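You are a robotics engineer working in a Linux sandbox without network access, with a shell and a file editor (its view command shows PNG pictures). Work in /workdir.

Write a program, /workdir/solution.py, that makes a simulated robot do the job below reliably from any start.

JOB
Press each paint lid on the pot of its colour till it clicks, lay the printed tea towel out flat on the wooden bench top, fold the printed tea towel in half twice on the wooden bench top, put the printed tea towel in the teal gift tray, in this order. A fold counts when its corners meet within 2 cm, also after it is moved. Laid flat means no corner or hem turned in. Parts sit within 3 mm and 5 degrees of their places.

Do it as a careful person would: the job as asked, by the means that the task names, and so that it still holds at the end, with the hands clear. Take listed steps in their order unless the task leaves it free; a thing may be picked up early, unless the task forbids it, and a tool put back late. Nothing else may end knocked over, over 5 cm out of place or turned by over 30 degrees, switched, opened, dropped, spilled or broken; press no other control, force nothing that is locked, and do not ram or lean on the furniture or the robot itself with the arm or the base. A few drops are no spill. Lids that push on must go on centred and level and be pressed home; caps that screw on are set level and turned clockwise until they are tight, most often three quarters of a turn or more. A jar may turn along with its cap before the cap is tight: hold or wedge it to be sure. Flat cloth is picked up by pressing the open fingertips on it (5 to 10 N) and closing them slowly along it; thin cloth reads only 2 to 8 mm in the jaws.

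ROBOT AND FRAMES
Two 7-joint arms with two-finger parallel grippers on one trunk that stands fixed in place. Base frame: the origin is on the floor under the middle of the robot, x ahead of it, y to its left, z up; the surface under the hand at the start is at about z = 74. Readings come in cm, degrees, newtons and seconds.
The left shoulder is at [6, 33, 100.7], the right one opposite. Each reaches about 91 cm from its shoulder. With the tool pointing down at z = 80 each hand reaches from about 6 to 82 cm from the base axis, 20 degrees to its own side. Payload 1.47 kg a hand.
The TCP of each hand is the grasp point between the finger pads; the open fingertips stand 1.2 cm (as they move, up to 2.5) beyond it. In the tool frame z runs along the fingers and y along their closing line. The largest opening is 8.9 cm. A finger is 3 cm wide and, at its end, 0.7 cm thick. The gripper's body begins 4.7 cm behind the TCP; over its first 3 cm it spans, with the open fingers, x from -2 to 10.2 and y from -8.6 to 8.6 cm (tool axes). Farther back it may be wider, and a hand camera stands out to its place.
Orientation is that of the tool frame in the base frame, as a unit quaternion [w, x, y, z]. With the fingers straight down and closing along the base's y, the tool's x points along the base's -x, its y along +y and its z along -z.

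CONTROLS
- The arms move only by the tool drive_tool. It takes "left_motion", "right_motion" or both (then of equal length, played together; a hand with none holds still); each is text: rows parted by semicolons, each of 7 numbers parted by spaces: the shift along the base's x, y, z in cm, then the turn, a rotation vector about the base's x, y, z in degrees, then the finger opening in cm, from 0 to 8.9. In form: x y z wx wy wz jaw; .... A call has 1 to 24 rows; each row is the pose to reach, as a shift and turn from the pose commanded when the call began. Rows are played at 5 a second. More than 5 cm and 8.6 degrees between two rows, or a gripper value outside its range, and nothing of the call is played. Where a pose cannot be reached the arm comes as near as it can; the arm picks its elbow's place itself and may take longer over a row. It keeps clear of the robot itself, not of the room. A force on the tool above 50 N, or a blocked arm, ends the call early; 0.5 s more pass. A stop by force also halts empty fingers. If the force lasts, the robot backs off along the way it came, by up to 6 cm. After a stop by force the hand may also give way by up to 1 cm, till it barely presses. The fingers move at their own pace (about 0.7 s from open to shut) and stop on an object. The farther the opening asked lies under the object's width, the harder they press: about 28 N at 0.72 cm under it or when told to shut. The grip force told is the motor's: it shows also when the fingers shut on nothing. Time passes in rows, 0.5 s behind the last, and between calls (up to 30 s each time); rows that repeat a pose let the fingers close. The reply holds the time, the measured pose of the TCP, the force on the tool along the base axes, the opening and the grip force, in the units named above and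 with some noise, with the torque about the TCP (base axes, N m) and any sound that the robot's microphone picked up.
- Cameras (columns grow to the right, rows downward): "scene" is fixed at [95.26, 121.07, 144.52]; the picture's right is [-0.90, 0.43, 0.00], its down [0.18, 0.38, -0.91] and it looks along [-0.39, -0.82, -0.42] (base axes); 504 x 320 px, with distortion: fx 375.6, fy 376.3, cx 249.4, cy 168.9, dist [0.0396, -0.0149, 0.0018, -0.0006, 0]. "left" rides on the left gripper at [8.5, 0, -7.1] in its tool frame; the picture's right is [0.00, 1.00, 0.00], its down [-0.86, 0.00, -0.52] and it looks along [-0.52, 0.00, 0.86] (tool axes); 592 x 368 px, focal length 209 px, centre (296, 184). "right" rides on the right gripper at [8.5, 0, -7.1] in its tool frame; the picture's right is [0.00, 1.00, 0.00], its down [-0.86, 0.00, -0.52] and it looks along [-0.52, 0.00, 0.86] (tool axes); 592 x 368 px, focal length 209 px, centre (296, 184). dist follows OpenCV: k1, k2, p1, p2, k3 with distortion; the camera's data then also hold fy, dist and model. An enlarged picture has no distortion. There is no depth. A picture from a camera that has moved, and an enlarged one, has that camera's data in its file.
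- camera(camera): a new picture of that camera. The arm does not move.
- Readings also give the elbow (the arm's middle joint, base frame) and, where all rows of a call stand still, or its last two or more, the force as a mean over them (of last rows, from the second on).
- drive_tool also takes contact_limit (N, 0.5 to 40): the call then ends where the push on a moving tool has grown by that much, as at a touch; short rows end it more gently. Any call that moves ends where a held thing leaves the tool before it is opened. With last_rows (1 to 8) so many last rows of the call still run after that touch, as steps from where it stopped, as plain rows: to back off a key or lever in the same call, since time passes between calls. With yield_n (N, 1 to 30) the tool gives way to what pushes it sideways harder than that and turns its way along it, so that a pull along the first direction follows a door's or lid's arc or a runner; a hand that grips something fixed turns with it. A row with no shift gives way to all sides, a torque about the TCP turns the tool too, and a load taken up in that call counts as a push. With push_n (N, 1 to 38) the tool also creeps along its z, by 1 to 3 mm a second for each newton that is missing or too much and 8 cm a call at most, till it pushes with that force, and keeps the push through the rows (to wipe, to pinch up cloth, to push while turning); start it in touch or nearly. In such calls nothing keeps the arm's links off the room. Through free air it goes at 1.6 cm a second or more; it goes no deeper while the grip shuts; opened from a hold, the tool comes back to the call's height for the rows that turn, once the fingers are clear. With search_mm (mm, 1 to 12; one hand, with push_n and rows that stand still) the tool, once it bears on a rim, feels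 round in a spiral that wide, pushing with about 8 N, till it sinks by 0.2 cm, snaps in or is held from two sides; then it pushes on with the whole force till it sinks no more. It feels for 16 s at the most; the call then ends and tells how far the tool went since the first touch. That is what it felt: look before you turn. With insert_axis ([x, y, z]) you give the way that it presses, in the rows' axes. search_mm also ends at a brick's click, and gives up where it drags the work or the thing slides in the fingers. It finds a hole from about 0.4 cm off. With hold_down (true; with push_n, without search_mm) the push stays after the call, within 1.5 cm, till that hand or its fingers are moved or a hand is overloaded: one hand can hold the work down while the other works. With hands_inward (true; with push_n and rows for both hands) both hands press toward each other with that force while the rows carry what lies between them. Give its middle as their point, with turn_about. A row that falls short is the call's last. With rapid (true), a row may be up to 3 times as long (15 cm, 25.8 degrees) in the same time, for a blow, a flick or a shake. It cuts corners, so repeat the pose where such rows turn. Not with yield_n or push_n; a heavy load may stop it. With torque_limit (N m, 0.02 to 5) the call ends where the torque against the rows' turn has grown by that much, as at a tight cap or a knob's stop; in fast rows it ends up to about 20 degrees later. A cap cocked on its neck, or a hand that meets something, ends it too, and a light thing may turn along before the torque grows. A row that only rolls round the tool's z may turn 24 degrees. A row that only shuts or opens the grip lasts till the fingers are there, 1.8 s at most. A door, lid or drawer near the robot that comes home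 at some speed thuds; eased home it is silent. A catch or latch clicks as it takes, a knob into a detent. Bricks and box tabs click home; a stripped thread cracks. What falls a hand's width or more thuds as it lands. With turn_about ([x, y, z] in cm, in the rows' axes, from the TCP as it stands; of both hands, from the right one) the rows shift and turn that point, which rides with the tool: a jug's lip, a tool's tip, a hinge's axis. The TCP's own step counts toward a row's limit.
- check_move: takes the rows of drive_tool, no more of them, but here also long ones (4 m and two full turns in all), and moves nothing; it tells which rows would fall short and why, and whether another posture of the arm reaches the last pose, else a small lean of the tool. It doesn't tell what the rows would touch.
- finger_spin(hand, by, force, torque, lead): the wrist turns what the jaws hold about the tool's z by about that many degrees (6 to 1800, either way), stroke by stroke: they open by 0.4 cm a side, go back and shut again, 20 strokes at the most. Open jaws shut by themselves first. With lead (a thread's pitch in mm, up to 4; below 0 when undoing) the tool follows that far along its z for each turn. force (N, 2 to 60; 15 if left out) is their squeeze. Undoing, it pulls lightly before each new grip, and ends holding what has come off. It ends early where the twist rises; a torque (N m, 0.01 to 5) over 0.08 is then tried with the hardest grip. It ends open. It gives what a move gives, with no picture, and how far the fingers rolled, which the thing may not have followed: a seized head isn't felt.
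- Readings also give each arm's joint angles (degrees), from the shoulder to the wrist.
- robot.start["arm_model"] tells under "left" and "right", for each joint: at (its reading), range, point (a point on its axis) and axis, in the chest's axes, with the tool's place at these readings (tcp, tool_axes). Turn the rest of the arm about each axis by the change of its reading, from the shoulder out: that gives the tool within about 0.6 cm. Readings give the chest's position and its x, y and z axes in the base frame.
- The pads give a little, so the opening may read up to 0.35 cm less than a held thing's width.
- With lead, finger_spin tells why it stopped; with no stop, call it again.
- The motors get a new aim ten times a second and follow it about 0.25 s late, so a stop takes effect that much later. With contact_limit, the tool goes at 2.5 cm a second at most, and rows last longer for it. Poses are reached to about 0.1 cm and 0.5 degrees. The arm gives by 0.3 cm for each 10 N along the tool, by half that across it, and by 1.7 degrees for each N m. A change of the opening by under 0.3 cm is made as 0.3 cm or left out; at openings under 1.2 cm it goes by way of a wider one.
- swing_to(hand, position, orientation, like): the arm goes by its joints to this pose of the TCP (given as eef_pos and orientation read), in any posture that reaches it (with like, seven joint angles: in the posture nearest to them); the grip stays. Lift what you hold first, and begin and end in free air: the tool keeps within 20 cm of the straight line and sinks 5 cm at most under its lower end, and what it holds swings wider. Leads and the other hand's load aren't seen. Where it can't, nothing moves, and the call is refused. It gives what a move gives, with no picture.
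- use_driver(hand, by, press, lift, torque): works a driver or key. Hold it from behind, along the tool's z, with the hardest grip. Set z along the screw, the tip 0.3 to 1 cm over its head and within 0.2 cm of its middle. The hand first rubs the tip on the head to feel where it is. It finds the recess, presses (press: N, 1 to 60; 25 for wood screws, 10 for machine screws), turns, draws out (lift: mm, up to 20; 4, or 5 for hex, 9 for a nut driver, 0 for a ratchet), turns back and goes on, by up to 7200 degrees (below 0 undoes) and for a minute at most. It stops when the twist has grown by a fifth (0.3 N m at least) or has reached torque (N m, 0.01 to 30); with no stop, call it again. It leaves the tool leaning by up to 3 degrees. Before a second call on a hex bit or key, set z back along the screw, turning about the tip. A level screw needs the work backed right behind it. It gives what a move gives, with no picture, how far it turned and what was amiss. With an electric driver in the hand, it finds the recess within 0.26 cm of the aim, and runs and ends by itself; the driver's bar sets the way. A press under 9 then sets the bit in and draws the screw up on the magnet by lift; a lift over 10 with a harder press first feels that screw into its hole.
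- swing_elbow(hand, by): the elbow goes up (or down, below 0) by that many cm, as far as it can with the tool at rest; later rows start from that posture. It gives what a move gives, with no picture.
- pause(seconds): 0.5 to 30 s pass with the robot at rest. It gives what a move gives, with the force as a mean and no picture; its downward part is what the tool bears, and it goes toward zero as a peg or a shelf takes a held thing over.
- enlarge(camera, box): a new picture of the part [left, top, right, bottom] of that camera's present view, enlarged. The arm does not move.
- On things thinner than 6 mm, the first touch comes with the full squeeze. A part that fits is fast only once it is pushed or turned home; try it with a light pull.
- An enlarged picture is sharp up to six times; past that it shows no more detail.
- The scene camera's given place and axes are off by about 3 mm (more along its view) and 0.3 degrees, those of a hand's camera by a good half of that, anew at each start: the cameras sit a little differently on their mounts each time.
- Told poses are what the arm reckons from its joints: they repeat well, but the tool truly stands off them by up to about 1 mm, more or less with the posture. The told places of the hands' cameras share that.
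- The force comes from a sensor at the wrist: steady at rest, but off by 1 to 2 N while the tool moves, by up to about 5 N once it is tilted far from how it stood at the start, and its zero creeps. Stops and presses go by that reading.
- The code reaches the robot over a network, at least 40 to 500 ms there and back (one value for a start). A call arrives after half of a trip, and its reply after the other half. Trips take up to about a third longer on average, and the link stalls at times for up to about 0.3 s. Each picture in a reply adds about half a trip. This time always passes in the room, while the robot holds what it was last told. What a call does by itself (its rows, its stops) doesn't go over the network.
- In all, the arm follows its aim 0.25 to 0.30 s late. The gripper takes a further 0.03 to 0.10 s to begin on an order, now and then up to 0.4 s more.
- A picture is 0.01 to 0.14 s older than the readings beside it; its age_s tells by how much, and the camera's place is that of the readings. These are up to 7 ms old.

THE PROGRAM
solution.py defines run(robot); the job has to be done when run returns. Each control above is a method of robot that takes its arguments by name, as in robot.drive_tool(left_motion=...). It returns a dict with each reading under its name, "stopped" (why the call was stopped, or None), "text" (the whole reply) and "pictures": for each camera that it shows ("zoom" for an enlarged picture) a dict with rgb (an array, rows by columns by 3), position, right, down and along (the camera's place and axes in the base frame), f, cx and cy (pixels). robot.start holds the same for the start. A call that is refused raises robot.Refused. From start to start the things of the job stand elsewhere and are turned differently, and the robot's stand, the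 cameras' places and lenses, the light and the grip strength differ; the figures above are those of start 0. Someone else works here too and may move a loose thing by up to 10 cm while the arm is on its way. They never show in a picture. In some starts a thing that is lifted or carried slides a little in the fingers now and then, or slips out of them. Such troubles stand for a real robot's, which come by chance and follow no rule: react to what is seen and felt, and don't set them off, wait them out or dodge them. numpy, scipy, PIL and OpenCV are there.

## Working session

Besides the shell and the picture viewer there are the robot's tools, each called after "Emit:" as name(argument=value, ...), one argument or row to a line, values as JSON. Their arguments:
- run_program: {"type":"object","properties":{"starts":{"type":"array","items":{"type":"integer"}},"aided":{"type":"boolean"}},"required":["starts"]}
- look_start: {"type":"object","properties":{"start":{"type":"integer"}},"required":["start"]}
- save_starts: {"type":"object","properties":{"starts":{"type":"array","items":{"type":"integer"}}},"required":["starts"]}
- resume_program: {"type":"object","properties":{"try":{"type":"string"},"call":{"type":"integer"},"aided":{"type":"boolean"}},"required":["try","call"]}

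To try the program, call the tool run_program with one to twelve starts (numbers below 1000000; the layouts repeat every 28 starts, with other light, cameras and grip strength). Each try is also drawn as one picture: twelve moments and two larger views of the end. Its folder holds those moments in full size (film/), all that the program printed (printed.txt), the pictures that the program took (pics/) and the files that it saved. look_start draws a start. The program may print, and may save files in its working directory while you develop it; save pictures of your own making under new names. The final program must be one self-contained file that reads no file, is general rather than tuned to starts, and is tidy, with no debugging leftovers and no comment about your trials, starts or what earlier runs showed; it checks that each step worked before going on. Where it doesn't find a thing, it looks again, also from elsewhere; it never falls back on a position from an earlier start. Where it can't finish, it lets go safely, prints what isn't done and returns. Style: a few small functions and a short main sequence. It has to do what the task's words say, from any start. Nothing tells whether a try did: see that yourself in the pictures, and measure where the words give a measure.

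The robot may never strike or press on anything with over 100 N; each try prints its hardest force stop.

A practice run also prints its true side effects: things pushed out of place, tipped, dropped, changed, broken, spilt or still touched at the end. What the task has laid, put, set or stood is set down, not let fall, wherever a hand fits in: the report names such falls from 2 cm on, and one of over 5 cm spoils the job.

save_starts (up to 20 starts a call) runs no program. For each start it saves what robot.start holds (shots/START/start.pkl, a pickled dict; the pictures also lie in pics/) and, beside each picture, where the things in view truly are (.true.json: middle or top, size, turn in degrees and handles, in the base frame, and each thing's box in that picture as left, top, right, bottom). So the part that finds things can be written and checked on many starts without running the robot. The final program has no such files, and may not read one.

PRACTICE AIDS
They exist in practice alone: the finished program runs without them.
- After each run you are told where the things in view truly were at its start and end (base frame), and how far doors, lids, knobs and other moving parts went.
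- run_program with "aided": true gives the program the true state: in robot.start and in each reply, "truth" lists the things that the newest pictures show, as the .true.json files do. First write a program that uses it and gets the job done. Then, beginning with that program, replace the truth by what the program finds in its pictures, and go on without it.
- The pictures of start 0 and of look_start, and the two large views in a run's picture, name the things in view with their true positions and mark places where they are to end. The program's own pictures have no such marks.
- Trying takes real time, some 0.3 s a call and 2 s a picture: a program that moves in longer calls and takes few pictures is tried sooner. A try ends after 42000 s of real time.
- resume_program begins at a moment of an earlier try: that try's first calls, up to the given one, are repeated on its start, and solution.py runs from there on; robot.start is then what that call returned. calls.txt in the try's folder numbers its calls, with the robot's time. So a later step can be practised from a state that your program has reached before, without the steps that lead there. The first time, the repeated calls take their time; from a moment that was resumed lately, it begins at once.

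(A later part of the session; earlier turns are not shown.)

```bash
cd /workdir; cat src/cloth.py
```

```text
X, Y = np.eye(2)
FACING = {"left": 270.0, "right": 90.0}
CROSSWISE = {"left": 180.0, "right": 90.0}
BITES, GAP, HEM, INSET, LAYER, FINGER = (3.0, 3.4, 3.8), 1.2, 2.1, 1.5, 0.13, 0.7
LET_FALL = (1.3, 0, 0), (2, 0, 0), (2.7, 0, 0.1), (3.4, 0, 0.3), (3.4, 0, 0.8), (3.4, 0, 2), (3.4, 0, 3.2)
PAT_DOWN = (1.3, 0, 0), (2.3, 0, 0.5), (3.4, 0, 0.9), (3.4, 0, 0.9), (2.4, 1, 0.8), (1.4, 2, 0.2), (1.4, 2, 0), (1.4, 2, 1), (1.4, 2, 5.5)
Bite = collections.namedtuple("Bite", "xy out yaw")
Edge = collections.namedtuple("Edge", "way side layers left right")
Grip = collections.namedtuple("Grip", "yaw inset depth out", defaults=(3.0, (1, 0)))
LOOSE_EDGES = [Edge(way, -1, 1, Grip(270, inset), Grip(yaw, 2.5)) for way, yaw in ((90, 90), (22, 270)) for inset in (2.5, 4.5)]
SINGLE_EDGE = Edge(90, -1, 1, Grip(270, INSET), Grip(90, INSET))
DOUBLE_EDGE = Edge(0, -1, 2, Grip(270, INSET, 3.2), Grip(270, 2.8, 3.2))
FOURFOLD_EDGE = Edge(180, -1, 4, Grip(60, 3.0, 3.5, toward(30)), Grip(90, INSET, 3.2))


def way_of(ends):
    """The way from an edge's right end, which is given last, to its left one."""
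    return unit(ends[0] - ends[1])


def raised(p, by):
    return p + vec(0, 0, by, 0, 0, 0)


def level_reach(hand, p, limit=63.8):
    """The pose, leaning as far as it takes to reach it, but so that both fingertips stay on one level."""
    way = toward(p[3]) * np.sign(toward(p[3]) @ (p[:2] - SHOULDER[hand][:2]))
    p = p.copy()
    for _ in range(15):
        if stretch(hand, p) > limit and way @ unit(p[:2] - SHOULDER[hand][:2]) > 0.3:
            p += vec(0, 0, 0.04, 0, *(2 * way))
    return reachable(hand, p, limit + 0.4)


def levelled(poses, limit=63.8):
    """The poses within reach; a right hand that stands before the left one leans along with it, so that the wrists keep apart."""
    leaning = {h: level_reach(h, p, limit) for h, p in poses.items()}
    if len(poses) == 2 and poses["left"][0] > poses["right"][0] + 8:
        leaning["right"] = level_reach("right", poses["right"] + leaning["left"] - poses["left"], limit)
    return leaning


def abreast(middle, height, span, yaws=FACING, across=Y):
    """Poses for both hands; across points from the right one to the left one."""
    return {h: reachable(h, pose(middle + SIDE[h] * across * span / 2, TOP + height, yaws[h] + heading(across) - 90)) for h in HANDS}


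def over(hand, xy, height, yaw=180.0):
    return {hand: reachable(hand, pose(xy, TOP + height, yaw))}


def apart(bot):
    return norm(bot.pose("left")[:3] - bot.pose("right")[:3])


def carry(bot, *stations, **options):
    """Takes the hands through the stations and makes sure that they got there."""
    stopped = bot.follow({h: [s[h] for s in stations] for h in stations[0]}, **options)["stopped"]
    if stopped or bot.misses(stations[-1]):
        raise Setback(stopped or "a hand fell short")


class Bench:
    """The bench's near edge, the tray, and the middle of the free lane to the right of it."""

    def __init__(self, bot):
        self.bot = bot
        for xy in ((48, 25), (40, 40), (55, 30), (45, 15)):
            self.post = over("left", xy, 42)
            carry(bot, self.post, jaw=OPEN)
            pic = bot.look("left")
            if self.find_tray(pic):
                break
        else:
            raise Setback("the tray is not to be seen")
        self.post = over("left", (48, max(25, self.tray[1] + 2)), 42)
        self.lane = np.clip(0, self.tray[1] - 45, self.tray[1] - 39)
        scene = Scene(pic, TOP, ((10, self.lane - 5), (60, self.lane + 22)))
        self.edge = np.median(scene.xy[np.argmax(ndi.binary_opening(scene.wood, iterations=3) | scene.cloth, 0), 0, 0])
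        self.area = vec(self.edge, self.lane - 27), vec(self.edge + 76, self.tray[1] + 24)

    def find_tray(self, *pics):
        """The tray is what shows teal both on the level of its rim and on that of its foot."""
        levels = [(Scene(pic, TOP), Scene(pic, TOP + TRAY_HEIGHT)) for pic in pics]
        teal = ndi.binary_opening(np.any([foot.teal & rim.teal for foot, rim in levels], 0), iterations=2)
        if not teal.any():
            return False
        middle, size, angle = cv2.minAreaRect(np.float32(levels[0][0].xy[largest(ndi.binary_dilation(teal, iterations=20), teal) & teal]))
        log("TRAYSEEN", vec(*middle), vec(*size), angle, TRUTH.get("towel tray", {}).get("top"), TRUTH.get("towel tray", {}).get("yaw"))
        if abs(np.sort(size) - TRAY_SIZE).max() > 2.5:
            return False
        self.tray, self.tray_way = vec(*middle), toward(nearest_turn(angle + 90 * (size[1] > size[0]), 90, 180))
        return True

    def free(self, xy, margin):
        """Whether these places keep that far from the bench's edge and the tray's walls."""
        beyond_wall = (abs((xy - self.tray) @ np.array([right_of(self.tray_way), self.tray_way]).T) - TRAY_SIZE / 2).max(-1)
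        return (abs(beyond_wall) > margin) & (xy > self.area[0] + margin - (2.5, 0)).all(-1)

    def has_room(self, bite, opening):
        middle, half = bite.xy + bite.out * opening / 2, toward(bite.yaw + 90) * (opening / 2 + 0.3)
        return self.free(np.linspace(middle - half, middle + half), 1.9).all()

    def see(self, hand, around=None, radius=9, height=0.2, plain=0.0):
        if around is None:
            return Scene(self.bot.look(hand), TOP + height, self.area)
        return Scene(self.bot.look(hand), TOP + height, (np.maximum(around - radius, self.area[0]), around + radius), 0.1 if radius < 15 else 0.2, plain)

    def overview(self):
        carry(self.bot, self.post | over("right", (self.edge + 27, self.lane - 6.5), 38, 90), jaw=OPEN)
        log("JOINTS", *[self.bot.state[h + "_joint angles"] for h in HANDS])
        for h in HANDS:
            self.bot.relax(h)
        self.find_tray(self.bot.look("left"))
        return self.see("right")

    def close_view(self, xy, yaw=180):
        carry(self.bot, over("left", self.bot.pose("left")[:2] + 12 * Y, 22, self.bot.pose("left")[3]))
        carry(self.bot, self.post | over("right", xy, 22, yaw), jaw=OPEN)
        self.find_tray(self.bot.look("left"))
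        scene = self.see("right", height=0.5)
        log("FOLDED", vec(*cv2.minAreaRect(np.float32(scene.points()))[1]), scene.area(), TW())
        return scene

    def ends_below(self, guesses, side, height, radius=9):
        """Each hand's close view of its end of an edge."""
        return np.array([self.see(h, guesses[i], radius, height, 0.01).ends(way_of(guesses), side)[i] for i, h in enumerate(HANDS)])


def above(bites, height):
    return levelled({h: pose(bite.xy, TOP + height, bite.yaw) for h, bite in bites.items()})


def finger_loads(bot, hand, unloaded, spread):
    """The sum of the forces on the two fingertips, and by how much the outer one bears more."""
    force, torque = np.split(bot.wrench(hand) - unloaded, 2)
    torque = 100 * torque - np.cross(TIP * pointing(bot.pose(hand)), force)
    return force[2], 2 * torque[:2] @ right_of(spread) / max(spread @ spread, 1)


def stroke(bot, bites, jaws, thickness, base, force, heights=(8, 3.5, 1.5), balanced=False):
    """One fingertip holds the cloth down at the bite, while the other one, farther out and that much lower, goes through these openings."""
    def touching(h, jaw):
        slope = drops[h] / (max(jaw, 0 if jaws[-1] else 3) + FINGER)
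        height = bases[h] + drops[h] - slope * (jaw + FINGER) / 2
        return pose(bites[h].xy + bites[h].out * jaw / 2, TOP + height, bites[h].yaw, -bites[h].out * np.degrees(slope))

    def at(jaw):
        return {h: advance(touching(h, jaw) + leans[h], TIP - tip_length(jaw)) for h in bites}

    bases, drops = dict.fromkeys(bites, base + 0.05), {h: 1.2 * thickness * norm(bite.out) for h, bite in bites.items()}
    hardest = {h: max((raised(touching(h, jaw), 2) for jaw in jaws), key=lambda p: stretch(h, p)) for h in bites}
    leans = {h: p - hardest[h] for h, p in levelled(hardest).items()}
    carry(bot, *({h: reachable(h, raised(p, z), 64.2) for h, p in at(jaws[0]).items()} for z in heights), jaw=jaws[0])
    unloaded, now = {h: bot.wrench(h) for h in bites}, at(jaws[0])
    carry(bot, now, step=0.4)
    for _ in range(8):
        loads = {h: finger_loads(bot, h, unloaded[h], bite.out * (jaws[0] + FINGER)) for h, bite in bites.items()}
        log("LOAD", *[vec(*loads[h], drops[h], bases[h]) for h in bites])
        if all(press - balanced * abs(excess) > 0.6 * force for press, excess in loads.values()):
            break
        for h, (press, excess) in loads.items():
            tilt = -0.09 * np.clip(excess / press, -1, 1) if balanced and press > 3 else 0
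            drops[h] += tilt
            bases[h] += np.clip((press - force) / 20, -force / 25, 0.6) - tilt / 2
        bot.play({h: [[*motion(now[h], p), jaws[0]]] for h, p in at(jaws[0]).items()})
        now = at(jaws[0])
    log("PRESS")
    if max(loads.values())[0] > 35:
        raise Setback("the fingers stand on something")
    bot.play({h: [[*motion(now[h], at(jaw)[h]), jaw] for jaw in jaws] for h in bites})
    if balanced:
        log("AFTER", *[vec(*finger_loads(bot, h, unloaded[h], bite.out * (jaws[-1] + FINGER))) for h, bite in bites.items()])


def pinch(bot, bench, bites, opening, thickness, base=0.0, force=7):
    """Ploughs the cloth up against the inner fingertip and lifts it. Returns whether the fingers hold any."""
    if not all(bench.has_room(bite, opening) for bite in bites.values()):
        raise Setback("no room for the fingers")
    stroke(bot, bites, (*np.arange(opening, 1.3, -0.5), 0), thickness, base, force)
    bot.follow({h: [p] for h, p in above(bites, 2.7 + thickness).items()}, step=1.5)
    return all(0.15 < bot.width(h) < 2.5 for h in bites)


def release(bot, outs, steps):
    """Opens outward only, so that the hem between the fingers falls that way; steps give opening, advance and rise."""
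    rows = {}
    for h, out in outs.items():
        way, back = rotation(bot.pose(h)).apply([[0, 1, 0], [0, 0, -1]])
        way, back = way * np.sign(way[:2] @ out), back if back[0] < 0 else vec(0, 0, 1)
        rows[h] = [[*(way * jaw / 2 + vec(*out, 0) * ahead + back * max(rise, -way[2] * jaw)), 0, 0, 0, jaw] for jaw, ahead, rise in steps]
    bot.play(rows)


def grip_spots(bench, scene, hand):
    points = scene.xy[ndi.distance_transform_edt(scene.cloth) * scene.cell > 2.6]
    return points[bench.free(points, 5.2) & (abs(norm(points - SHOULDER[hand][:2]) - 49) < 29) & (SIDE[hand] * (points[:, 1] - bench.lane) > -20)]


def take_anywhere(bot, bench, scene, hand, away_from):
    """Pinches the top layer as far from that point as the hand can."""
    spots = grip_spots(bench, scene, hand)
    if not len(spots):
        raise Setback("the towel is out of reach")
    spot = spots[np.argmax(norm(spots - away_from))]
    yaw = heading(spot - SHOULDER[hand][:2]) + 180
    if stretch(hand, pose(spot, TOP + 3)) < 63.8:
        yaw = nearest_turn(heading(spot - away_from) + 90, 180, 180)
    out = toward(nearest_turn(yaw + 90, heading(spot - scene.points().mean(0)), 180))
    for opening, *touch in ((4.0, 0, 0.3, 7), (6.0, 0.25, 0, 12)):
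        if pinch(bot, bench, {hand: Bite(spot - out * opening / 2, out, yaw)}, opening, *touch):
            return
    raise Setback("the fingers did not get the towel")


def take_corner(bot, bench, hand, corner, depth, yaw):
    bite = Bite(corner.xy + corner.short * INSET + corner.long * depth, -corner.long, nearest_turn(heading(corner.short), yaw, 180))
    held = bench.has_room(bite, depth + GAP) and pinch(bot, bench, {hand: bite}, depth + GAP, LAYER)
    zoom(bot, [hand], "corner")
    return held


def drop_end(bot, hand):
    carry(bot, over(hand, bot.pose(hand), 2.5, bot.pose(hand)[3]), step=3)
    bot.play({hand: [[0, 0, rise, 0, 0, 0, 3.5] for rise in (0, 3, 7)]})


def fetch(bot, bench):
    """The left hand brings the towel into the lane. Returns the right hand's view of it and where it was let go."""
    for offset in (8, -12, 24):
        carry(bot, over("left", bench.tray + (15, offset), 30, 270) | over("right", (bench.edge + 22, bench.lane - 32), 30, 90))
        scene = bench.see("left", height=2)
        if len(grip_spots(bench, scene, "left")):
            break
    take_anywhere(bot, bench, scene, "left", scene.points().mean(0) + (10, 10))
    end = vec(bench.edge + 50, bench.lane + 22)
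    carry(bot, over("left", bot.pose("left")[:2] - (4, 4), 36), over("left", (bench.edge + 5, bench.lane + 2), 46))
    carry(bot, over("left", end, 8), step=3.5)
    drop_end(bot, "left")
    carry(bot, bench.post | over("right", (bench.edge + 20, bench.lane + 3), 23, 90), jaw=OPEN)
    bot.relax("right")
    scene = bench.see("right")
    log("FETCHED", TW())
    return scene, end


def trail(bot, bench, scene, away_from):
    """The right hand drags the towel up over the bench's edge, so that a corner comes last. Returns how far it went."""
    start, end = vec(bench.edge - 5, min(bench.lane + 10, 0)), vec(bench.edge + 57, bench.lane - 13)
    take_anywhere(bot, bench, scene, "right", away_from)
    carry(bot, over("right", bot.pose("right"), 15), over("right", (bench.edge + 13, bench.lane), 50), over("right", start, 58))
    carry(bot, over("right", start, 44), over("right", (start + end) / 2, 20), over("right", end, 8), over("right", end - (17, 9), 17), step=4.2)
    bot.relax("right")
    return start, end


def take_tip(bot, bench, start, end):
    """The left hand takes the trailing corner, if that is far enough from the right one. Returns how far."""
    for depth in BITES:
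        carry(bot, over("left", start + (17, 0), 23, 270), jaw=OPEN)
        scene = bench.see("left", start + (17, -7), 22)
        if scene.area() < 10:
            return 0
        tip = scene.farthest(start - end)
        inward = unit(scene.points()[norm(scene.points() - tip) < 8].mean(0) - tip)
        seen = [c for c in scene.corners() if norm(c.xy - tip) < 4]
        log("TIP", depth, norm(tip - end), [(np.round(c.xy, 1).tolist(), round(c.flaw, 2)) for c in scene.corners(1)], bot.width("right"), DIST(bot.pose("right")), DIST(vec(*tip, TOP)))
        if norm(tip - end) < 42:
            return 0
        if take_corner(bot, bench, "left", seen[0] if seen else Corner(tip - right_of(inward) * INSET, inward, right_of(inward), 1), depth, 240):
            return norm(tip - end)
    return 0


def take_diagonal(bot, bench, scene):
    """Returns a span that the hands can spread to."""
    scene, end = (scene, scene.points().mean(0) + (-4, 4)) if len(grip_spots(bench, scene, "right")) else fetch(bot, bench)
    for _ in range(4):
        start, end = trail(bot, bench, scene, end)
        length = take_tip(bot, bench, start, end)
        if length:
            return min(length - 2.5, 44)
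        carry(bot, bench.post | over("right", end - (10, 0), 6), jaw={"left": OPEN})
        drop_end(bot, "right")
        scene = bench.overview()
    raise Setback("no two opposite corners found")


def lay_diagonal(bot, bench, span):
    """Laid down by its diagonal the towel shows its other corners. The right hand lets go."""
< truncated lines 293-310 >
... else Corner(ear, -right_of(short), short, 1)


def take_ear(bot, bench, span):
    """The right hand changes from the diagonal to the short edge."""
    for again in (False, True):
        if again:
            take_anywhere(bot, bench, bench.see("right"), "right", bot.pose("left")[:2])
        lay_diagonal(bot, bench, max(apart(bot), span - 3) if again else span)
        for depth in BITES:
            ear = find_ear(bot, bench)
            if not ear:
                break
            if take_corner(bot, bench, "right", ear, depth, 160):
                return
    raise Setback("the fingers did not get the corner")


def pull_taut(bot, bench, yaws, limit):
    """Returns the span at which the held edge is taut, and how it twists the left hand."""
    middle, span = vec(bench.edge + 14, bench.lane + 2), np.clip(apart(bot), 23, 26)
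    carry(bot, abreast(middle, 27, span, yaws))
    slack, twist = bot.force("left")[1], bot.state["left_ft_torque"][2]
    while span < limit and slack - bot.force("left")[1] < 4:
        span += 2.5 if span < 27 else 1.2
        carry(bot, abreast(middle, 27, span, yaws))
    log("NOTE U%.1f/%.1f/%.2f" % (span, slack - bot.force("left")[1], bot.state["left_ft_torque"][2] - twist))
    return min(span, limit, SHORT - 2 * INSET), bot.state["left_ft_torque"][2] - twist


class Hold:
    """The way both hands hold an edge of the towel, and where they have to be for any other place of it."""

    def __init__(self, edge, ends, deeper=0.0):
        self.edge, self.ends, self.deeper = edge, ends, deeper
        self.length = norm(ends[0] - ends[1])
        self.bites = self.bites_for(ends.mean(0), way_of(ends), edge.side)
        self.opening = max(edge.right.depth, edge.layers) + deeper + GAP

    def bites_for(self, middle, across, side):
        """Side is 1 or -1 for an edge that lies facing to the right or left of its way, and 0 for one that the towel hangs from."""
        bites, turn = {}, nearest_turn(heading(across), self.edge.way) - 90
        for h, grip in zip(HANDS, self.edge[-2:]):
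            ways = np.array([side * right_of(across), SIDE[h] * across])
            xy = middle + (vec(-grip.depth, self.length / 2 - grip.inset) - vec(*grip.out) * self.deeper) @ ways
            bites[h] = Bite(xy, grip.out @ ways, grip.yaw + turn)
        return bites

    def poses(self, middle, across, side, height):
        return {h: reachable(h, pose(bite.xy, TOP + height, bite.yaw), 62.2) for h, bite in self.bites_for(middle, across, side).items()}

    def lifted(self, back, height, flat=1):
        across = way_of(self.ends)
        return self.poses(self.ends.mean(0) - self.edge.side * right_of(across) * back, across, self.edge.side * flat, height)

    def possible(self, bench):
        return (way_of(self.ends) @ toward(self.edge.way) > 0.85 and 15.5 < norm(self.bites["left"].xy - self.bites["right"].xy) < SHORT
                and all(bench.has_room(bite, self.opening) and 22.5 < norm(bite.xy - SHOULDER[h][:2]) < 77 for h, bite in self.bites.items()))


def close_on(bot, bench, hold):
    """Returns whether all layers came up with the fingers."""
    thickness, force = {1: (LAYER, 6), 2: (0.22, 9.5), 4: (0.43, V["force4"])}[hold.edge.layers]
    stroke(bot, hold.bites, (*np.arange(hold.opening, 1.3, -0.5), 0), thickness, 0, force, (5.5, 3, 1.5), force > 10)
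    far = np.argmax(hold.ends[:, 0])
    if hold.edge.layers > 1:
        zoom(bot, [HANDS[far]], "shut")
        log("SHUT", bot.pose(HANDS[far])[:3], TW())
    with contextlib.suppress(Setback):
        if hold.edge.layers == 1:
            carry(bot, above(hold.bites, 2.8), step=1.5)
            return min(map(bot.width, HANDS)) > 0.15
        carry(bot, hold.lifted(0, 2.5), hold.lifted(7, 6.5, 0.4), step=2)
        behind = bench.see(HANDS[far], hold.ends[far], 12).cover(hold.ends[far] - 2 * X, 4)
        log("BEHIND", behind)
        return min(map(bot.width, HANDS)) > 0.15 and behind < 0.06
    return False


def take_edge(bot, bench, scene, edge):
    """Lifts all layers of the edge by its two ends."""
    hold = Hold(edge, scene.ends(scene.axis(toward(edge.way)), edge.side))
    for deeper in (0, 0.4, 0.8):
        if edge.layers == 4:
            carry(bot, above(hold.bites, 7) | {"right": above(hold.bites, 20)["right"]}, jaw=OPEN)
        carry(bot, above({h: bite._replace(xy=bite.xy + 2 * bite.out) for h, bite in hold.bites.items()}, 10), jaw=OPEN)
        hold = Hold(edge, bench.ends_below(hold.ends, edge.side, 0.4 if edge.layers == 1 else 1.1), deeper)
        log("ENDS", edge.layers, deeper, *hold.ends, TW())
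        if not hold.possible(bench):
            raise Setback("the edge is out of shape")
        held = close_on(bot, bench, hold)
        zoom(bot, HANDS, "edge")
        log("HELD", held, *[bot.width(h) for h in HANDS], *[bot.pose(h)[:3] for h in HANDS], TW())
        if held:
            return hold
        carry(bot, hold.lifted(-0.3, 2), hold.lifted(-0.5, 0.3 + 0.1 * edge.layers), step=1.5)
        release(bot, {h: bite.out for h, bite in hold.bites.items()}, LET_FALL)
    raise Setback("the fingers did not get the whole edge")


def set_down(bot, goal, out):
    carry(bot, *({h: p + vec(*(-back * out), rise, 0, 0, 0) for h, p in goal.items()} for back, rise in ((2, 3), (0, 1.2), (0, 0.4), (0, 0))), step=2.5)


def comb_out(bot, bench, yaws, span):
    """Hangs the towel in front of the bench, draws it up over the edge and lays it down at full length."""
    length, tail = LONG - HEM, vec(max(bench.edge + 4, 27), bench.lane)
    too_far = norm(tail + (LONG, span / 2) - SHOULDER["left"][:2]) - 80
    tail[1] += np.clip(too_far, 0, 2)
    way = toward(np.clip(1.5 * (too_far - 4), 0, 4.5))
    grip = span, yaws, -right_of(way)
    front, end = tail - way * (tail[0] - bench.edge + 5), tail + way * length
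    carry(bot, abreast(front + (15, 2), 30, span - 1, {h: (bot.pose(h)[3] + yaws[h]) / 2 for h in HANDS}), abreast(front, LONG + 2, *grip))
    carry(bot, *(abreast(xy, z, *grip) for xy, z in ((front, LONG - 10), (front + 31 * way, 7), (end - 6 * way, 4))), step=3.8)
    set_down(bot, {h: p - vec(*(2.7 * way), 0, 0, 0, 0) for h, p in abreast(end + 2.7 * way, 0.85, *grip).items()}, way)
    release(bot, dict.fromkeys(HANDS, way), PAT_DOWN)
    log("COMBED", tail, TW())


def loose_edge(bench, scene):
    """A short edge that the hands can take, with an end that the print shows to be a corner."""
    for edge in LOOSE_EDGES if scene.area() > 0.62 * LONG * SHORT else ():
        across = scene.axis(toward(edge.way))
        ends = scene.ends(across)
        known = any(norm(c.xy - end) < 3 and abs(c.short @ across) > 0.8 for c in scene.corners(0.6) for end in ends)
        if known and Hold(edge, ends).possible(bench):
            return edge


def spread(bot, bench, scene, edge):
    """Combs the towel out by this loose edge, or else by a short edge that is first found in the heap."""
    if edge:
        take_edge(bot, bench, scene, edge)
        yaws = {"left": edge.left.yaw, "right": edge.right.yaw}
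        comb_out(bot, bench, yaws, pull_taut(bot, bench, yaws, SHORT - edge.left.inset - edge.right.inset)[0])
    else:
        take_ear(bot, bench, take_diagonal(bot, bench, scene))
        span, twist = pull_taut(bot, bench, CROSSWISE, SHORT - 2)
        comb_out(bot, bench, FACING | {"left": 90 if twist < 0 and span > 25 else 270}, span)


def flatten(bot, bench):
    passes = 0
    for turn in range(14):
        scene = bench.overview()
        edge = passes < 3 and loose_edge(bench, scene)
        log("VIEW_flat", turn, scene.lies_flat(), edge and edge.way, scene.cloth.sum() * 0.04 / 1680, TW(), [(np.round(c.xy, 1).tolist(), round(c.flaw, 2)) for c in scene.corners(1)])
        if passes and scene.lies_flat() and Hold(SINGLE_EDGE, scene.ends(scene.axis(Y))).possible(bench):
            return scene
        LATE(bot)
        passes = passes + 1 if edge else 0
        try:
            spread(bot, bench, scene, edge)
        except Setback as trouble:
            log("SETBACK", trouble, [f.name for f in _tb.extract_tb(trouble.__traceback__)][1:])
            let_go(bot, bench)
            passes *= 3
    raise Setback("the towel does not lie flat")


def loosen(bot, hold, middle, across, side, height):
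    """Lets go of the edge that has been set down, and smooths it outward."""
    bites = hold.bites_for(middle, across, side)
    zoom(bot, HANDS, "down")
    log("DOWN", *[bot.pose(h)[:3] for h in HANDS], TW())
    release(bot, {h: bite.out for h, bite in bites.items()}, PAT_DOWN if hold.edge.layers == 1 else LET_FALL)
    log("LOOSE", TW())
    if hold.edge.layers > 1:
        stroke(bot, {h: b._replace(xy=b.xy - 2.8 * b.out) for h, b in bites.items()}, np.arange(1.3, 6, 0.5), -0.12, height - 0.35, V["iron"], (4, 1.5))
        bot.play({h: [[0, 0, rise, 0, 0, 0, 6.2] for rise in (1, 3)] for h in HANDS})
    carry(bot, hold.poses(middle, across, side, 6), hold.poses(middle, across, side, 10))


def lay_over(bot, bench, hold, ends, goal, level):
    """Lays the ends of the held edge at the goal, which moves along with the ends of the lower half if they slide ahead."""
    for last in (V["chase"][hold.edge.layers - 1] == 0, False, True):
        across, slid = way_of(goal), np.zeros(2)
        set_down(bot, hold.poses(goal.mean(0), across, 1, 0.9), right_of(across))
        with contextlib.suppress(Setback):
            slid = (bench.ends_below(ends, 1, level, 6) - ends) @ right_of(across)
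        log("SLID", slid, TW())
        slid = slid[:3 - hold.edge.layers].clip(0, 2.5)
        if last or max(slid) < 0.7:
            break
        ends, goal = (points + np.outer(slid, right_of(across)) for points in (ends, goal))
    loosen(bot, hold, goal.mean(0), across, 1, 0.9)
    return goal


def turn_over(bot, bench, scene, edge, low, high, arc, level):
    """Lifts the edge toward the opposite one, whose middle is first drawn within these bounds. Returns the hold and the ends of the lower half."""
    ends = scene.ends(scene.axis(toward(edge.way)), -edge.side)
    across, hold = way_of(ends), take_edge(bot, bench, scene, edge)
    ends += ends.mean(0).clip(low, high) - ends.mean(0)
    carry(bot, *(hold.poses(ends.mean(0) - right_of(across) * back, across, side, height) for back, height, side in arc), step=2.8)
    ends = bench.ends_below(ends, 1, level, 8.5)
    log("TAILS", *ends, norm(ends[0] - ends[1]) - hold.length, TW())
    if abs(norm(ends[0] - ends[1]) - hold.length) > 3:
        raise Setback("the lower half is out of shape")
    return hold, ends


def fold_along(bot, bench, scene):
    """Turns the near half over onto the far one."""
    arc = (29, 26, 0), (22, 20.5, 0), (14, 13, 0)
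    hold, ends = turn_over(bot, bench, scene, SINGLE_EDGE, None, (max(bench.edge + 28, 55), bench.tray[1] - 40), arc, 0.4)
    across = way_of(ends)
    goal = ends + np.outer(V["beyond1"], right_of(across)) - V["aside1"] * across
    carry(bot, hold.poses(goal.mean(0) - 6 * right_of(across), way_of(goal), 1, 7), step=2.8)
    middle = lay_over(bot, bench, hold, ends, goal, 0.4).mean(0)
    carry(bot, hold.poses(middle - 2 * right_of(across), across, 1, 10), jaw=OPEN)
    for h in HANDS:
        bot.look(h, (176, 85, 416, 234))
    log("CORNERS 0", *ends, TW())
    GROSS()
    return bench.close_view(middle - X * LONG / 4)


def fold_across(bot, bench, scene):
    """Turns the left half over onto the right one, corners on corners."""
    arc = (25, 13, 0), (16, 12, 0), (10, 9, 0.4), (6, 7, 0.7)
    hold, ends = turn_over(bot, bench, scene, V["double"], (0, min(-14, bench.tray[1] - 38)), None, arc, 1.1)
    across = way_of(ends)
    goal = ends[0] + np.outer((V["along2"], V["along2"] - hold.length), across) + V["beyond2"] * right_of(across)
    return bench.close_view(lay_over(bot, bench, hold, ends, goal, 1.1).mean(0) + Y * SHORT / 4)


def peer(bot, hand, corner, yaw):
    """An enlarged view straight down on this place."""
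    carry(bot, over(hand, corner + 7 * toward(yaw), 9, yaw), jaw=OPEN)
    pic = bot.look(hand, (200, 22, 392, 142))
    log("PEER", TW())
    return pic


def put_in_tray(bot, bench, scene):
    """Lifts the folded towel by its open side, so that the corners are held together, and lays it in with its fold first."""
    hold, across = take_edge(bot, bench, scene, V["fourfold"]), bench.tray_way
    start, angle, far = hold.ends.mean(0) + 9 * Y, heading(way_of(hold.ends)) % 360, right_of(across)
    way = (0, 0.1, 11), (0.05, 0.25, 17), (0.2, 0.45, 21), (0.5, 0.7, 22), (1, 1, 22)
    carry(bot, *(hold.poses(start + (bench.tray + 9 * far - start) * gone, toward(angle + (90 - angle) * turned), 0, z) for gone, turned, z in way), step=3.5)
    bot.look("scene"); bot.look("left"); bot.look("right"); log("HUNG", bot.width("left"), bot.width("right"), TW())
    descent = (9, 15.5, 0), (7, 12.5, 0), (0, 8, -0.4)
    carry(bot, *(hold.poses(bench.tray + far * ahead, across, side, z) for ahead, z, side in descent), step=2)
    set_down(bot, hold.poses(bench.tray - 8.1 * far, across, -1, 1.3), -far)
    loosen(bot, hold, bench.tray - 8.1 * far, across, -1, 1.3)


def let_go(bot, bench):
    """Lays down in the lane whatever the hands still hold, and lifts them clear."""
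    for h in HANDS:
        bot.relax(h)
    holding = [h for h in HANDS if bot.jaw[h] == 0 and bot.width(h) > 0.08]
    if holding and max(bot.pose(h)[2] for h in holding) > TOP + 8:
        middle = np.mean([bot.pose(h)[:2] for h in HANDS], 0)
        spread = {h: (bot.pose(h)[:2] - middle) * min(1, 45 / apart(bot)) for h in HANDS}
        bot.follow({h: [reachable(h, pose(vec(bench.edge + ahead, bench.lane + 3) + spread[h], TOP + height, bot.pose(h)[3]))
                        for ahead, height in ((16, 42), (36, 25), (36, 5))] for h in HANDS})
    bot.fingers(HANDS, 4)
    for h in sorted(HANDS, key=lambda h: -bot.pose(h)[0]):
        clear = raised(bot.pose(h), max(0, TOP + 14 - bot.pose(h)[2]))
        bot.go(h, *(reachable(h, clear + vec(0, SIDE[h] * aside, 0, 0, 0, 0)) for aside in (0, 10)))


V.update(double=DOUBLE_EDGE, fourfold=FOURFOLD_EDGE)


def pack_towel(bot, bench, scene=None):
    scene = scene or flatten(bot, bench)
    finish(bot, bench, fold_along(bot, bench, scene))


def tray_view(bot, bench):
    carry(bot, over("right", bot.pose("right")[:2] - 8 * Y, 16, bot.pose("right")[3]))
    carry(bot, over("left", bench.tray + (2, 4), 22, 90) | over("right", (bench.edge + 20, bench.tray[1] - 45), 24), jaw=OPEN)
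    scene = Scene(bot.look("left"), TOP + 0.9, (bench.tray - 18, bench.tray + 18), 0.1)
    log("INTRAY", TW())
    peer(bot, "left", scene.ends(scene.axis(Y), -1)[1], 60)


def finish(bot, bench, scene):
    scene = fold_across(bot, bench, scene)
    log("JUDGE", TW())
    GROSS2()
    peer(bot, "right", scene.ends(scene.axis(X), 1)[0], 135)
    scene = REPAIR(bot, bench, scene)
    put_in_tray(bot, bench, scene)
    tray_view(bot, bench)
```

```bash
cd /workdir; sed -n 290,313p src/cloth.py; echo ------; cat src/base.py; echo -----; cat src/geom.py
```

```text
def lay_diagonal(bot, bench, span):
    """Laid down by its diagonal the towel shows its other corners. The right hand lets go."""
    near = vec(max(bench.edge + 6, 29), bench.lane + 20 - span / 2)
    carry(bot, abreast(near + (20, 0), 39, span, CROSSWISE), abreast(near + (36, 0), 37, span, CROSSWISE))
    carry(bot, *(abreast(near + (x, 0), z, span, CROSSWISE) for x, z in ((20, 20), (6, 7), (0, 4.5))), step=4)
    bot.play({"right": [[0, 0, rise, 0, 0, 0, 3.5] for rise in (0, 3, 7)]})


def find_ear(bot, bench):
    """The corner next to the one in the left hand, if it lies open."""
    hold = bot.pose("left")[:2]
    carry(bot, over("right", hold + (24, -19), 24, 90), jaw=OPEN)
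    scene = bench.see("right", hold + (28, -12), 22)
    points = scene.points()
    ear = points[np.argmax(points @ toward(25) - 3 * (norm(points - hold) - SHORT).clip(0))]
    short = unit(hold - ear)
    log("EARS", ear, norm(hold - ear), [(np.round(c.xy, 1).tolist(), round(c.flaw, 2), round(heading(c.short) - heading(short))) for c in scene.corners(1)], DIST(bot.pose("left")), DIST(vec(*ear, TOP)))
    seen = [c for c in scene.corners() if norm(c.xy - ear) < 6 and c.short @ short > 0.6]
    if norm(ear - hold) > 23 - 2 * bool(seen):
        return seen[0] if seen else Corner(ear, -right_of(short), short, 1)


def take_ear(bot, bench, span):
------
import collections
import contextlib
import itertools

import cv2
import numpy as np
from scipy import ndimage as ndi
from scipy.spatial.transform import Rotation as Rot

HANDS = ("left", "right")
OTHER = {"left": "right", "right": "left"}
SIDE = {"left": 1.0, "right": -1.0}
SHOULDER = {"left": np.array([6.0, 33.0, 100.7]), "right": np.array([6.0, -33.0, 100.7])}
OPEN = 8.9
TOP = 74.0
TIP = 2.45
STRAIGHT = 23.0
DOWN = Rot.from_matrix(np.diag([-1.0, 1.0, -1.0]))


def vec(*a):
    return np.array(a, float)


def norm(v):
    return np.linalg.norm(v, axis=-1)


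def unit(v):
    return v / max(norm(v), 1e-9)


def heading(v):
    return np.degrees(np.arctan2(v[1], v[0]))


def toward(angle):
    return vec(np.cos(np.radians(angle)), np.sin(np.radians(angle)))


def right_of(v):
    return vec(v[1], -v[0])


def nearest_turn(angle, near, period=360):
    return near + (angle - near + period / 2) % period - period / 2


def tip_length(jaw):
    """How far the fingertips stand beyond the TCP at this opening."""
    return np.sqrt(5.5 ** 2 - (jaw / 2 - 0.9) ** 2) - 3.0


def pose(xy, z, yaw=180.0, lean=(0.0, 0.0)):
    """Fingertip place, turn about the tool and the lean of the fingers (degrees toward base x and y)."""
    return vec(xy[0], xy[1], z, yaw, lean[0], lean[1])


def rotation(p):
    return Rot.from_rotvec([p[5], -p[4], 0], degrees=True) * Rot.from_euler("z", p[3], degrees=True) * DOWN


def pointing(p):
    tilt = np.radians(norm(p[4:]))
    return vec(*(unit(p[4:]) * np.sin(tilt)), -np.cos(tilt))


def advance(p, distance):
    return p + vec(*(distance * pointing(p)), 0, 0, 0)


def tcp(p):
    return advance(p, -TIP)[:3]


def stretch(hand, p):
    """Distance from shoulder to wrist; the straight arm spans 64.9 cm."""
    z = pointing(p)
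    v = p[:3] - (24.7 + TIP) * z - SHOULDER[hand]
    return np.hypot(v @ z, norm(v - (v @ z) * z) - 7.6)


def reachable(hand, p, limit=62.5):
    """The pose, leaning toward or away from the shoulder as far as it takes to reach it."""
    p = p.copy()
    out = p[:2] - SHOULDER[hand][:2]
    p[4:] -= unit(out) * max(0, 19 - norm(out) - 0.5 * (p[2] - TOP)) / 0.3
    for _ in range(40):
        if stretch(hand, p) > limit:
            p[4:] += 2 * unit(out)
    return p


def motion(a, b):
    """Shift of the TCP and rotation vector that lead from one pose to another."""
    return vec(*(tcp(b) - tcp(a)), *(rotation(b) * rotation(a).inv()).as_rotvec(degrees=True))


def subdivided(paths, step, turn):
    """The hands' paths in equally many short steps."""
    dense = {h: path[:1] for h, path in paths.items()}
    for legs in zip(*(zip(path, path[1:]) for path in paths.values())):
        n = int(max(max(norm(b[:3] - a[:3]) / step, norm(tcp(b) - tcp(a)) / 4.7, norm(b[3:] - a[3:]) / turn) for a, b in legs)) + 1
        while max(norm(motion(p, p + (b - a) / n)[3:]) for a, b in legs for p in (a, b - (b - a) / n)) > turn + 0.4:
            n += 1
        for h, (a, b) in zip(paths, legs):
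            dense[h] += list(np.linspace(a, b, n + 1)[1:])
    return dense


class Setback(Exception):
    """A step did not work; the scene has to be looked at again."""


class Bot:
    def __init__(self, robot):
        self.robot = robot
        self.state = robot.start
        self.gains = {h: white_balance(robot.start["pictures"][h]) for h in HANDS}
        self.jaw = {h: min(OPEN, robot.start[h + "_width"]) if robot.start[h + "_finger_force"] < 3 else 0.0 for h in HANDS}

    def pose(self, h):
        w, x, y, z = self.state[h + "_orientation"]
        turn = Rot.from_quat([x, y, z, w])
        z = turn.apply([0, 0, 1])
        lean = unit(z[:2]) * np.degrees(np.arccos(np.clip(-z[2], -1, 1)))
        ahead = (Rot.from_rotvec([lean[1], -lean[0], 0], degrees=True).inv() * turn).apply([-1, 0, 0])
        tip = vec(*self.state[h + "_eef_pos"]) + TIP * z
        wound = 180 + SIDE[h] * self.state[h + "_joint angles"][6] + heading(tip - SHOULDER[h])
        return pose(tip, tip[2], nearest_turn(heading(ahead), wound), lean)

    def force(self, h):
        return vec(*self.state[h + "_wrist_force"])

    def wrench(self, h):
        return vec(*self.force(h), *self.state[h + "_ft_torque"])

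    def width(self, h):
        return self.state[h + "_width"]

    def heard(self, *sounds):
        return any(s in line for line in self.state["text"].splitlines() if line.startswith("heard") for s in sounds)

    def play(self, rows, **options):
        text = {h + "_motion": "; ".join(" ".join("%.3f" % v for v in r) for r in rs) for h, rs in rows.items()}
        self.state = self.robot.drive_tool(**text, **options)
        self.jaw.update({h: rs[-1][6] for h, rs in rows.items()})
        return self.state

    def follow(self, paths, jaw=None, step=4.5, turn=8.0, **options):
        """Moves the hands together through their lists of poses, and goes on where an elbow was only late in making way."""
        ahead = subdivided({h: [self.pose(h), *path] for h, path in paths.items()}, step, turn)
        jaws = self.jaw | (jaw if isinstance(jaw, dict) else {} if jaw is None else dict.fromkeys(paths, jaw))
        delays = 0
        while len(next(iter(ahead.values()))) > 1:
            if self.play({h: [[*motion(ps[0], p), jaws[h]] for p in ps[1:25]] for h, ps in ahead.items()}, **options)["stopped"]:
                break
            if not self.misses({h: ps[:25][-1] for h, ps in ahead.items()}):
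                ahead = {h: ps[24:] for h, ps in ahead.items()}
            elif "would meet" in self.state["text"] and delays < 3:
                for h in ahead if "robot's body" in self.state["text"] else ():
                    self.lift_elbow(h)
                done = np.argmin(sum(norm(np.array(ps[:-1][:24])[:, :3] - self.pose(h)[:3]) for h, ps in ahead.items()))
                ahead = subdivided({h: [self.pose(h), *ps[done + 1:]] for h, ps in ahead.items()}, step, turn)
                delays += 1
            else:
                break
        return self.state

    def misses(self, poses):
        return any(norm(self.pose(h)[:3] - p[:3]) > 2.5 for h, p in poses.items())

    def go(self, h, *poses, **kw):
        return self.follow({h: poses}, **kw)

    def settle(self, h, goal):
        for _ in range(4):
            if norm(self.pose(h)[:2] - goal[:2]) > 0.04:
                self.go(h, goal)

    def shift(self, h, by, **kw):
        return self.go(h, self.pose(h) + vec(*by, 0, 0, 0), **kw)

    def fingers(self, hands, *jaws, **options):
        return self.play({h: [[0, 0, 0, 0, 0, 0, j] for j in jaws] for h in hands}, **options)

    def relax(self, h):
        """Brings the elbow up; in free air also back, if it has bent through the straight posture or wound round the shoulder."""
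        joints = vec(*self.state[h + "_joint angles"])
        like = joints + max(0, STRAIGHT - joints[3]) * vec(0, -1.1, 0, 2, 0, -0.9, 0)
        turn = heading(self.pose(h)[:2] - SHOULDER[h][:2])
        wrist = SIDE[h] * (self.pose(h)[3] - 180 - turn)
        if abs(joints[2]) > 100 or abs(wrist - joints[6]) > 30:
            like[[0, 1, 2, 4, 6]] = -SIDE[h] * turn, like[1] * np.cos(np.radians(joints[2])), 0, 0, wrist
        with contextlib.suppress(self.robot.Refused):
            if any(like != joints) and self.pose(h)[2] > TOP + 7:
                log("RELAX", h, joints)
                self.state = self.robot.swing_to(hand=h, position=self.state[h + "_eef_pos"], orientation=self.state[h + "_orientation"], like=like.tolist())
        self.lift_elbow(h)

    def lift_elbow(self, h):
        with contextlib.suppress(self.robot.Refused):
            self.state = self.robot.swing_elbow(hand=h, by=15)

    def look(self, cam, box=None):
        if box is None:
            pic = self.robot.camera(camera=cam)["pictures"][cam]
        else:
            pic = self.robot.enlarge(camera=cam, box=list(box))["pictures"]["zoom"]
        return pic | {"rgb": np.uint8(np.minimum(pic["rgb"] * self.gains.get(cam, 1.0), 255))}
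-----


def project(pic, points):
    d = np.asarray(points, float) - pic["position"]
    depth = np.maximum(d @ pic["along"], 1e-3)
    return np.stack([pic["cx"] + pic["f"] * (d @ pic["right"]) / depth,
                     pic["cy"] + pic["f"] * (d @ pic["down"]) / depth], -1) - 0.5


def locate(pic, pixels, z):
    """Where the rays of these pixels meet the level plane at height z."""
    px = np.asarray(pixels, float) + 0.5
    ray = (pic["along"] + (px[..., :1] - pic["cx"]) / pic["f"] * pic["right"]
           + (px[..., 1:] - pic["cy"]) / pic["f"] * pic["down"])
    return pic["position"] + ray * (z - pic["position"][2]) / np.minimum(ray[..., 2:], -1e-3)


def sample(image, pixels):
    px = np.float32(pixels)
    return cv2.remap(image, px[..., 0], px[..., 1], cv2.INTER_LINEAR)


def lab(rgb):
    return cv2.cvtColor(np.float32(rgb) / 255, cv2.COLOR_RGB2Lab)


class Plan:
    """A picture redrawn as seen from above on the level z; rows run along x, columns along y."""

    def __init__(self, pic, z, low, high, cell):
        self.low, self.cell = np.asarray(low, float), cell
        x, y = np.meshgrid(*(np.arange(a, b, cell) for a, b in zip(low, high)), indexing="ij")
        self.xy = np.dstack([x, y])
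        px = project(pic, np.dstack([x, y, np.full(x.shape, z)]))
        self.rgb = sample(np.float32(pic["rgb"]), px)
        self.seen = sample(np.ones(pic["rgb"].shape[:2], np.float32), px) > 0.99

    def around(self, image, radius):
        """The image's values at this distance from each cell, in 16 directions."""
        shifts = [toward(a) * radius / self.cell for a in np.arange(16) * 22.5]
        return np.array([cv2.warpAffine(image, np.float32([[1, 0, -v], [0, 1, -u]]), image.shape[1::-1]) for u, v in shifts])

    def peaks(self, score, least, apart):
        """Cells where the score peaks, the best one last."""
        top = (score == ndi.maximum_filter(score, int(2 * apart / self.cell))) & (score > least)
        return sorted(zip(*np.nonzero(top)), key=lambda i: score[i])


def white_balance(pic):
    """Gains that give the bench top, which fills most of the picture, its usual colour."""
    plan = Plan(pic, TOP, (35, -50), (85, 25), 0.5)
    wood = plan.rgb[plan.seen & (plan.rgb[..., 0] > np.maximum(plan.rgb[..., 1], 70))] + 5
    gains = vec(1.26, 1, 0.84) / np.median(wood / wood[:, 1:2], 0) if len(wood) else np.ones(3)
    return gains / gains.min()


def maximise(score, guess, spread, rounds=12, count=300):
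    """Cross-entropy search; score rates a whole array of candidates at once."""
    random = np.random.default_rng(0)
    best, cover = np.asarray(guess, float), np.diag(np.square(spread, dtype=float))
    for _ in range(rounds):
        tries = np.vstack([best, random.multivariate_normal(best, cover, count)])
        elite = tries[np.argsort(-score(tries))[:count // 8]]
        cover = 0.3 * cover + 0.7 * np.cov(elite.T)
        best = elite[0]
    return best
```

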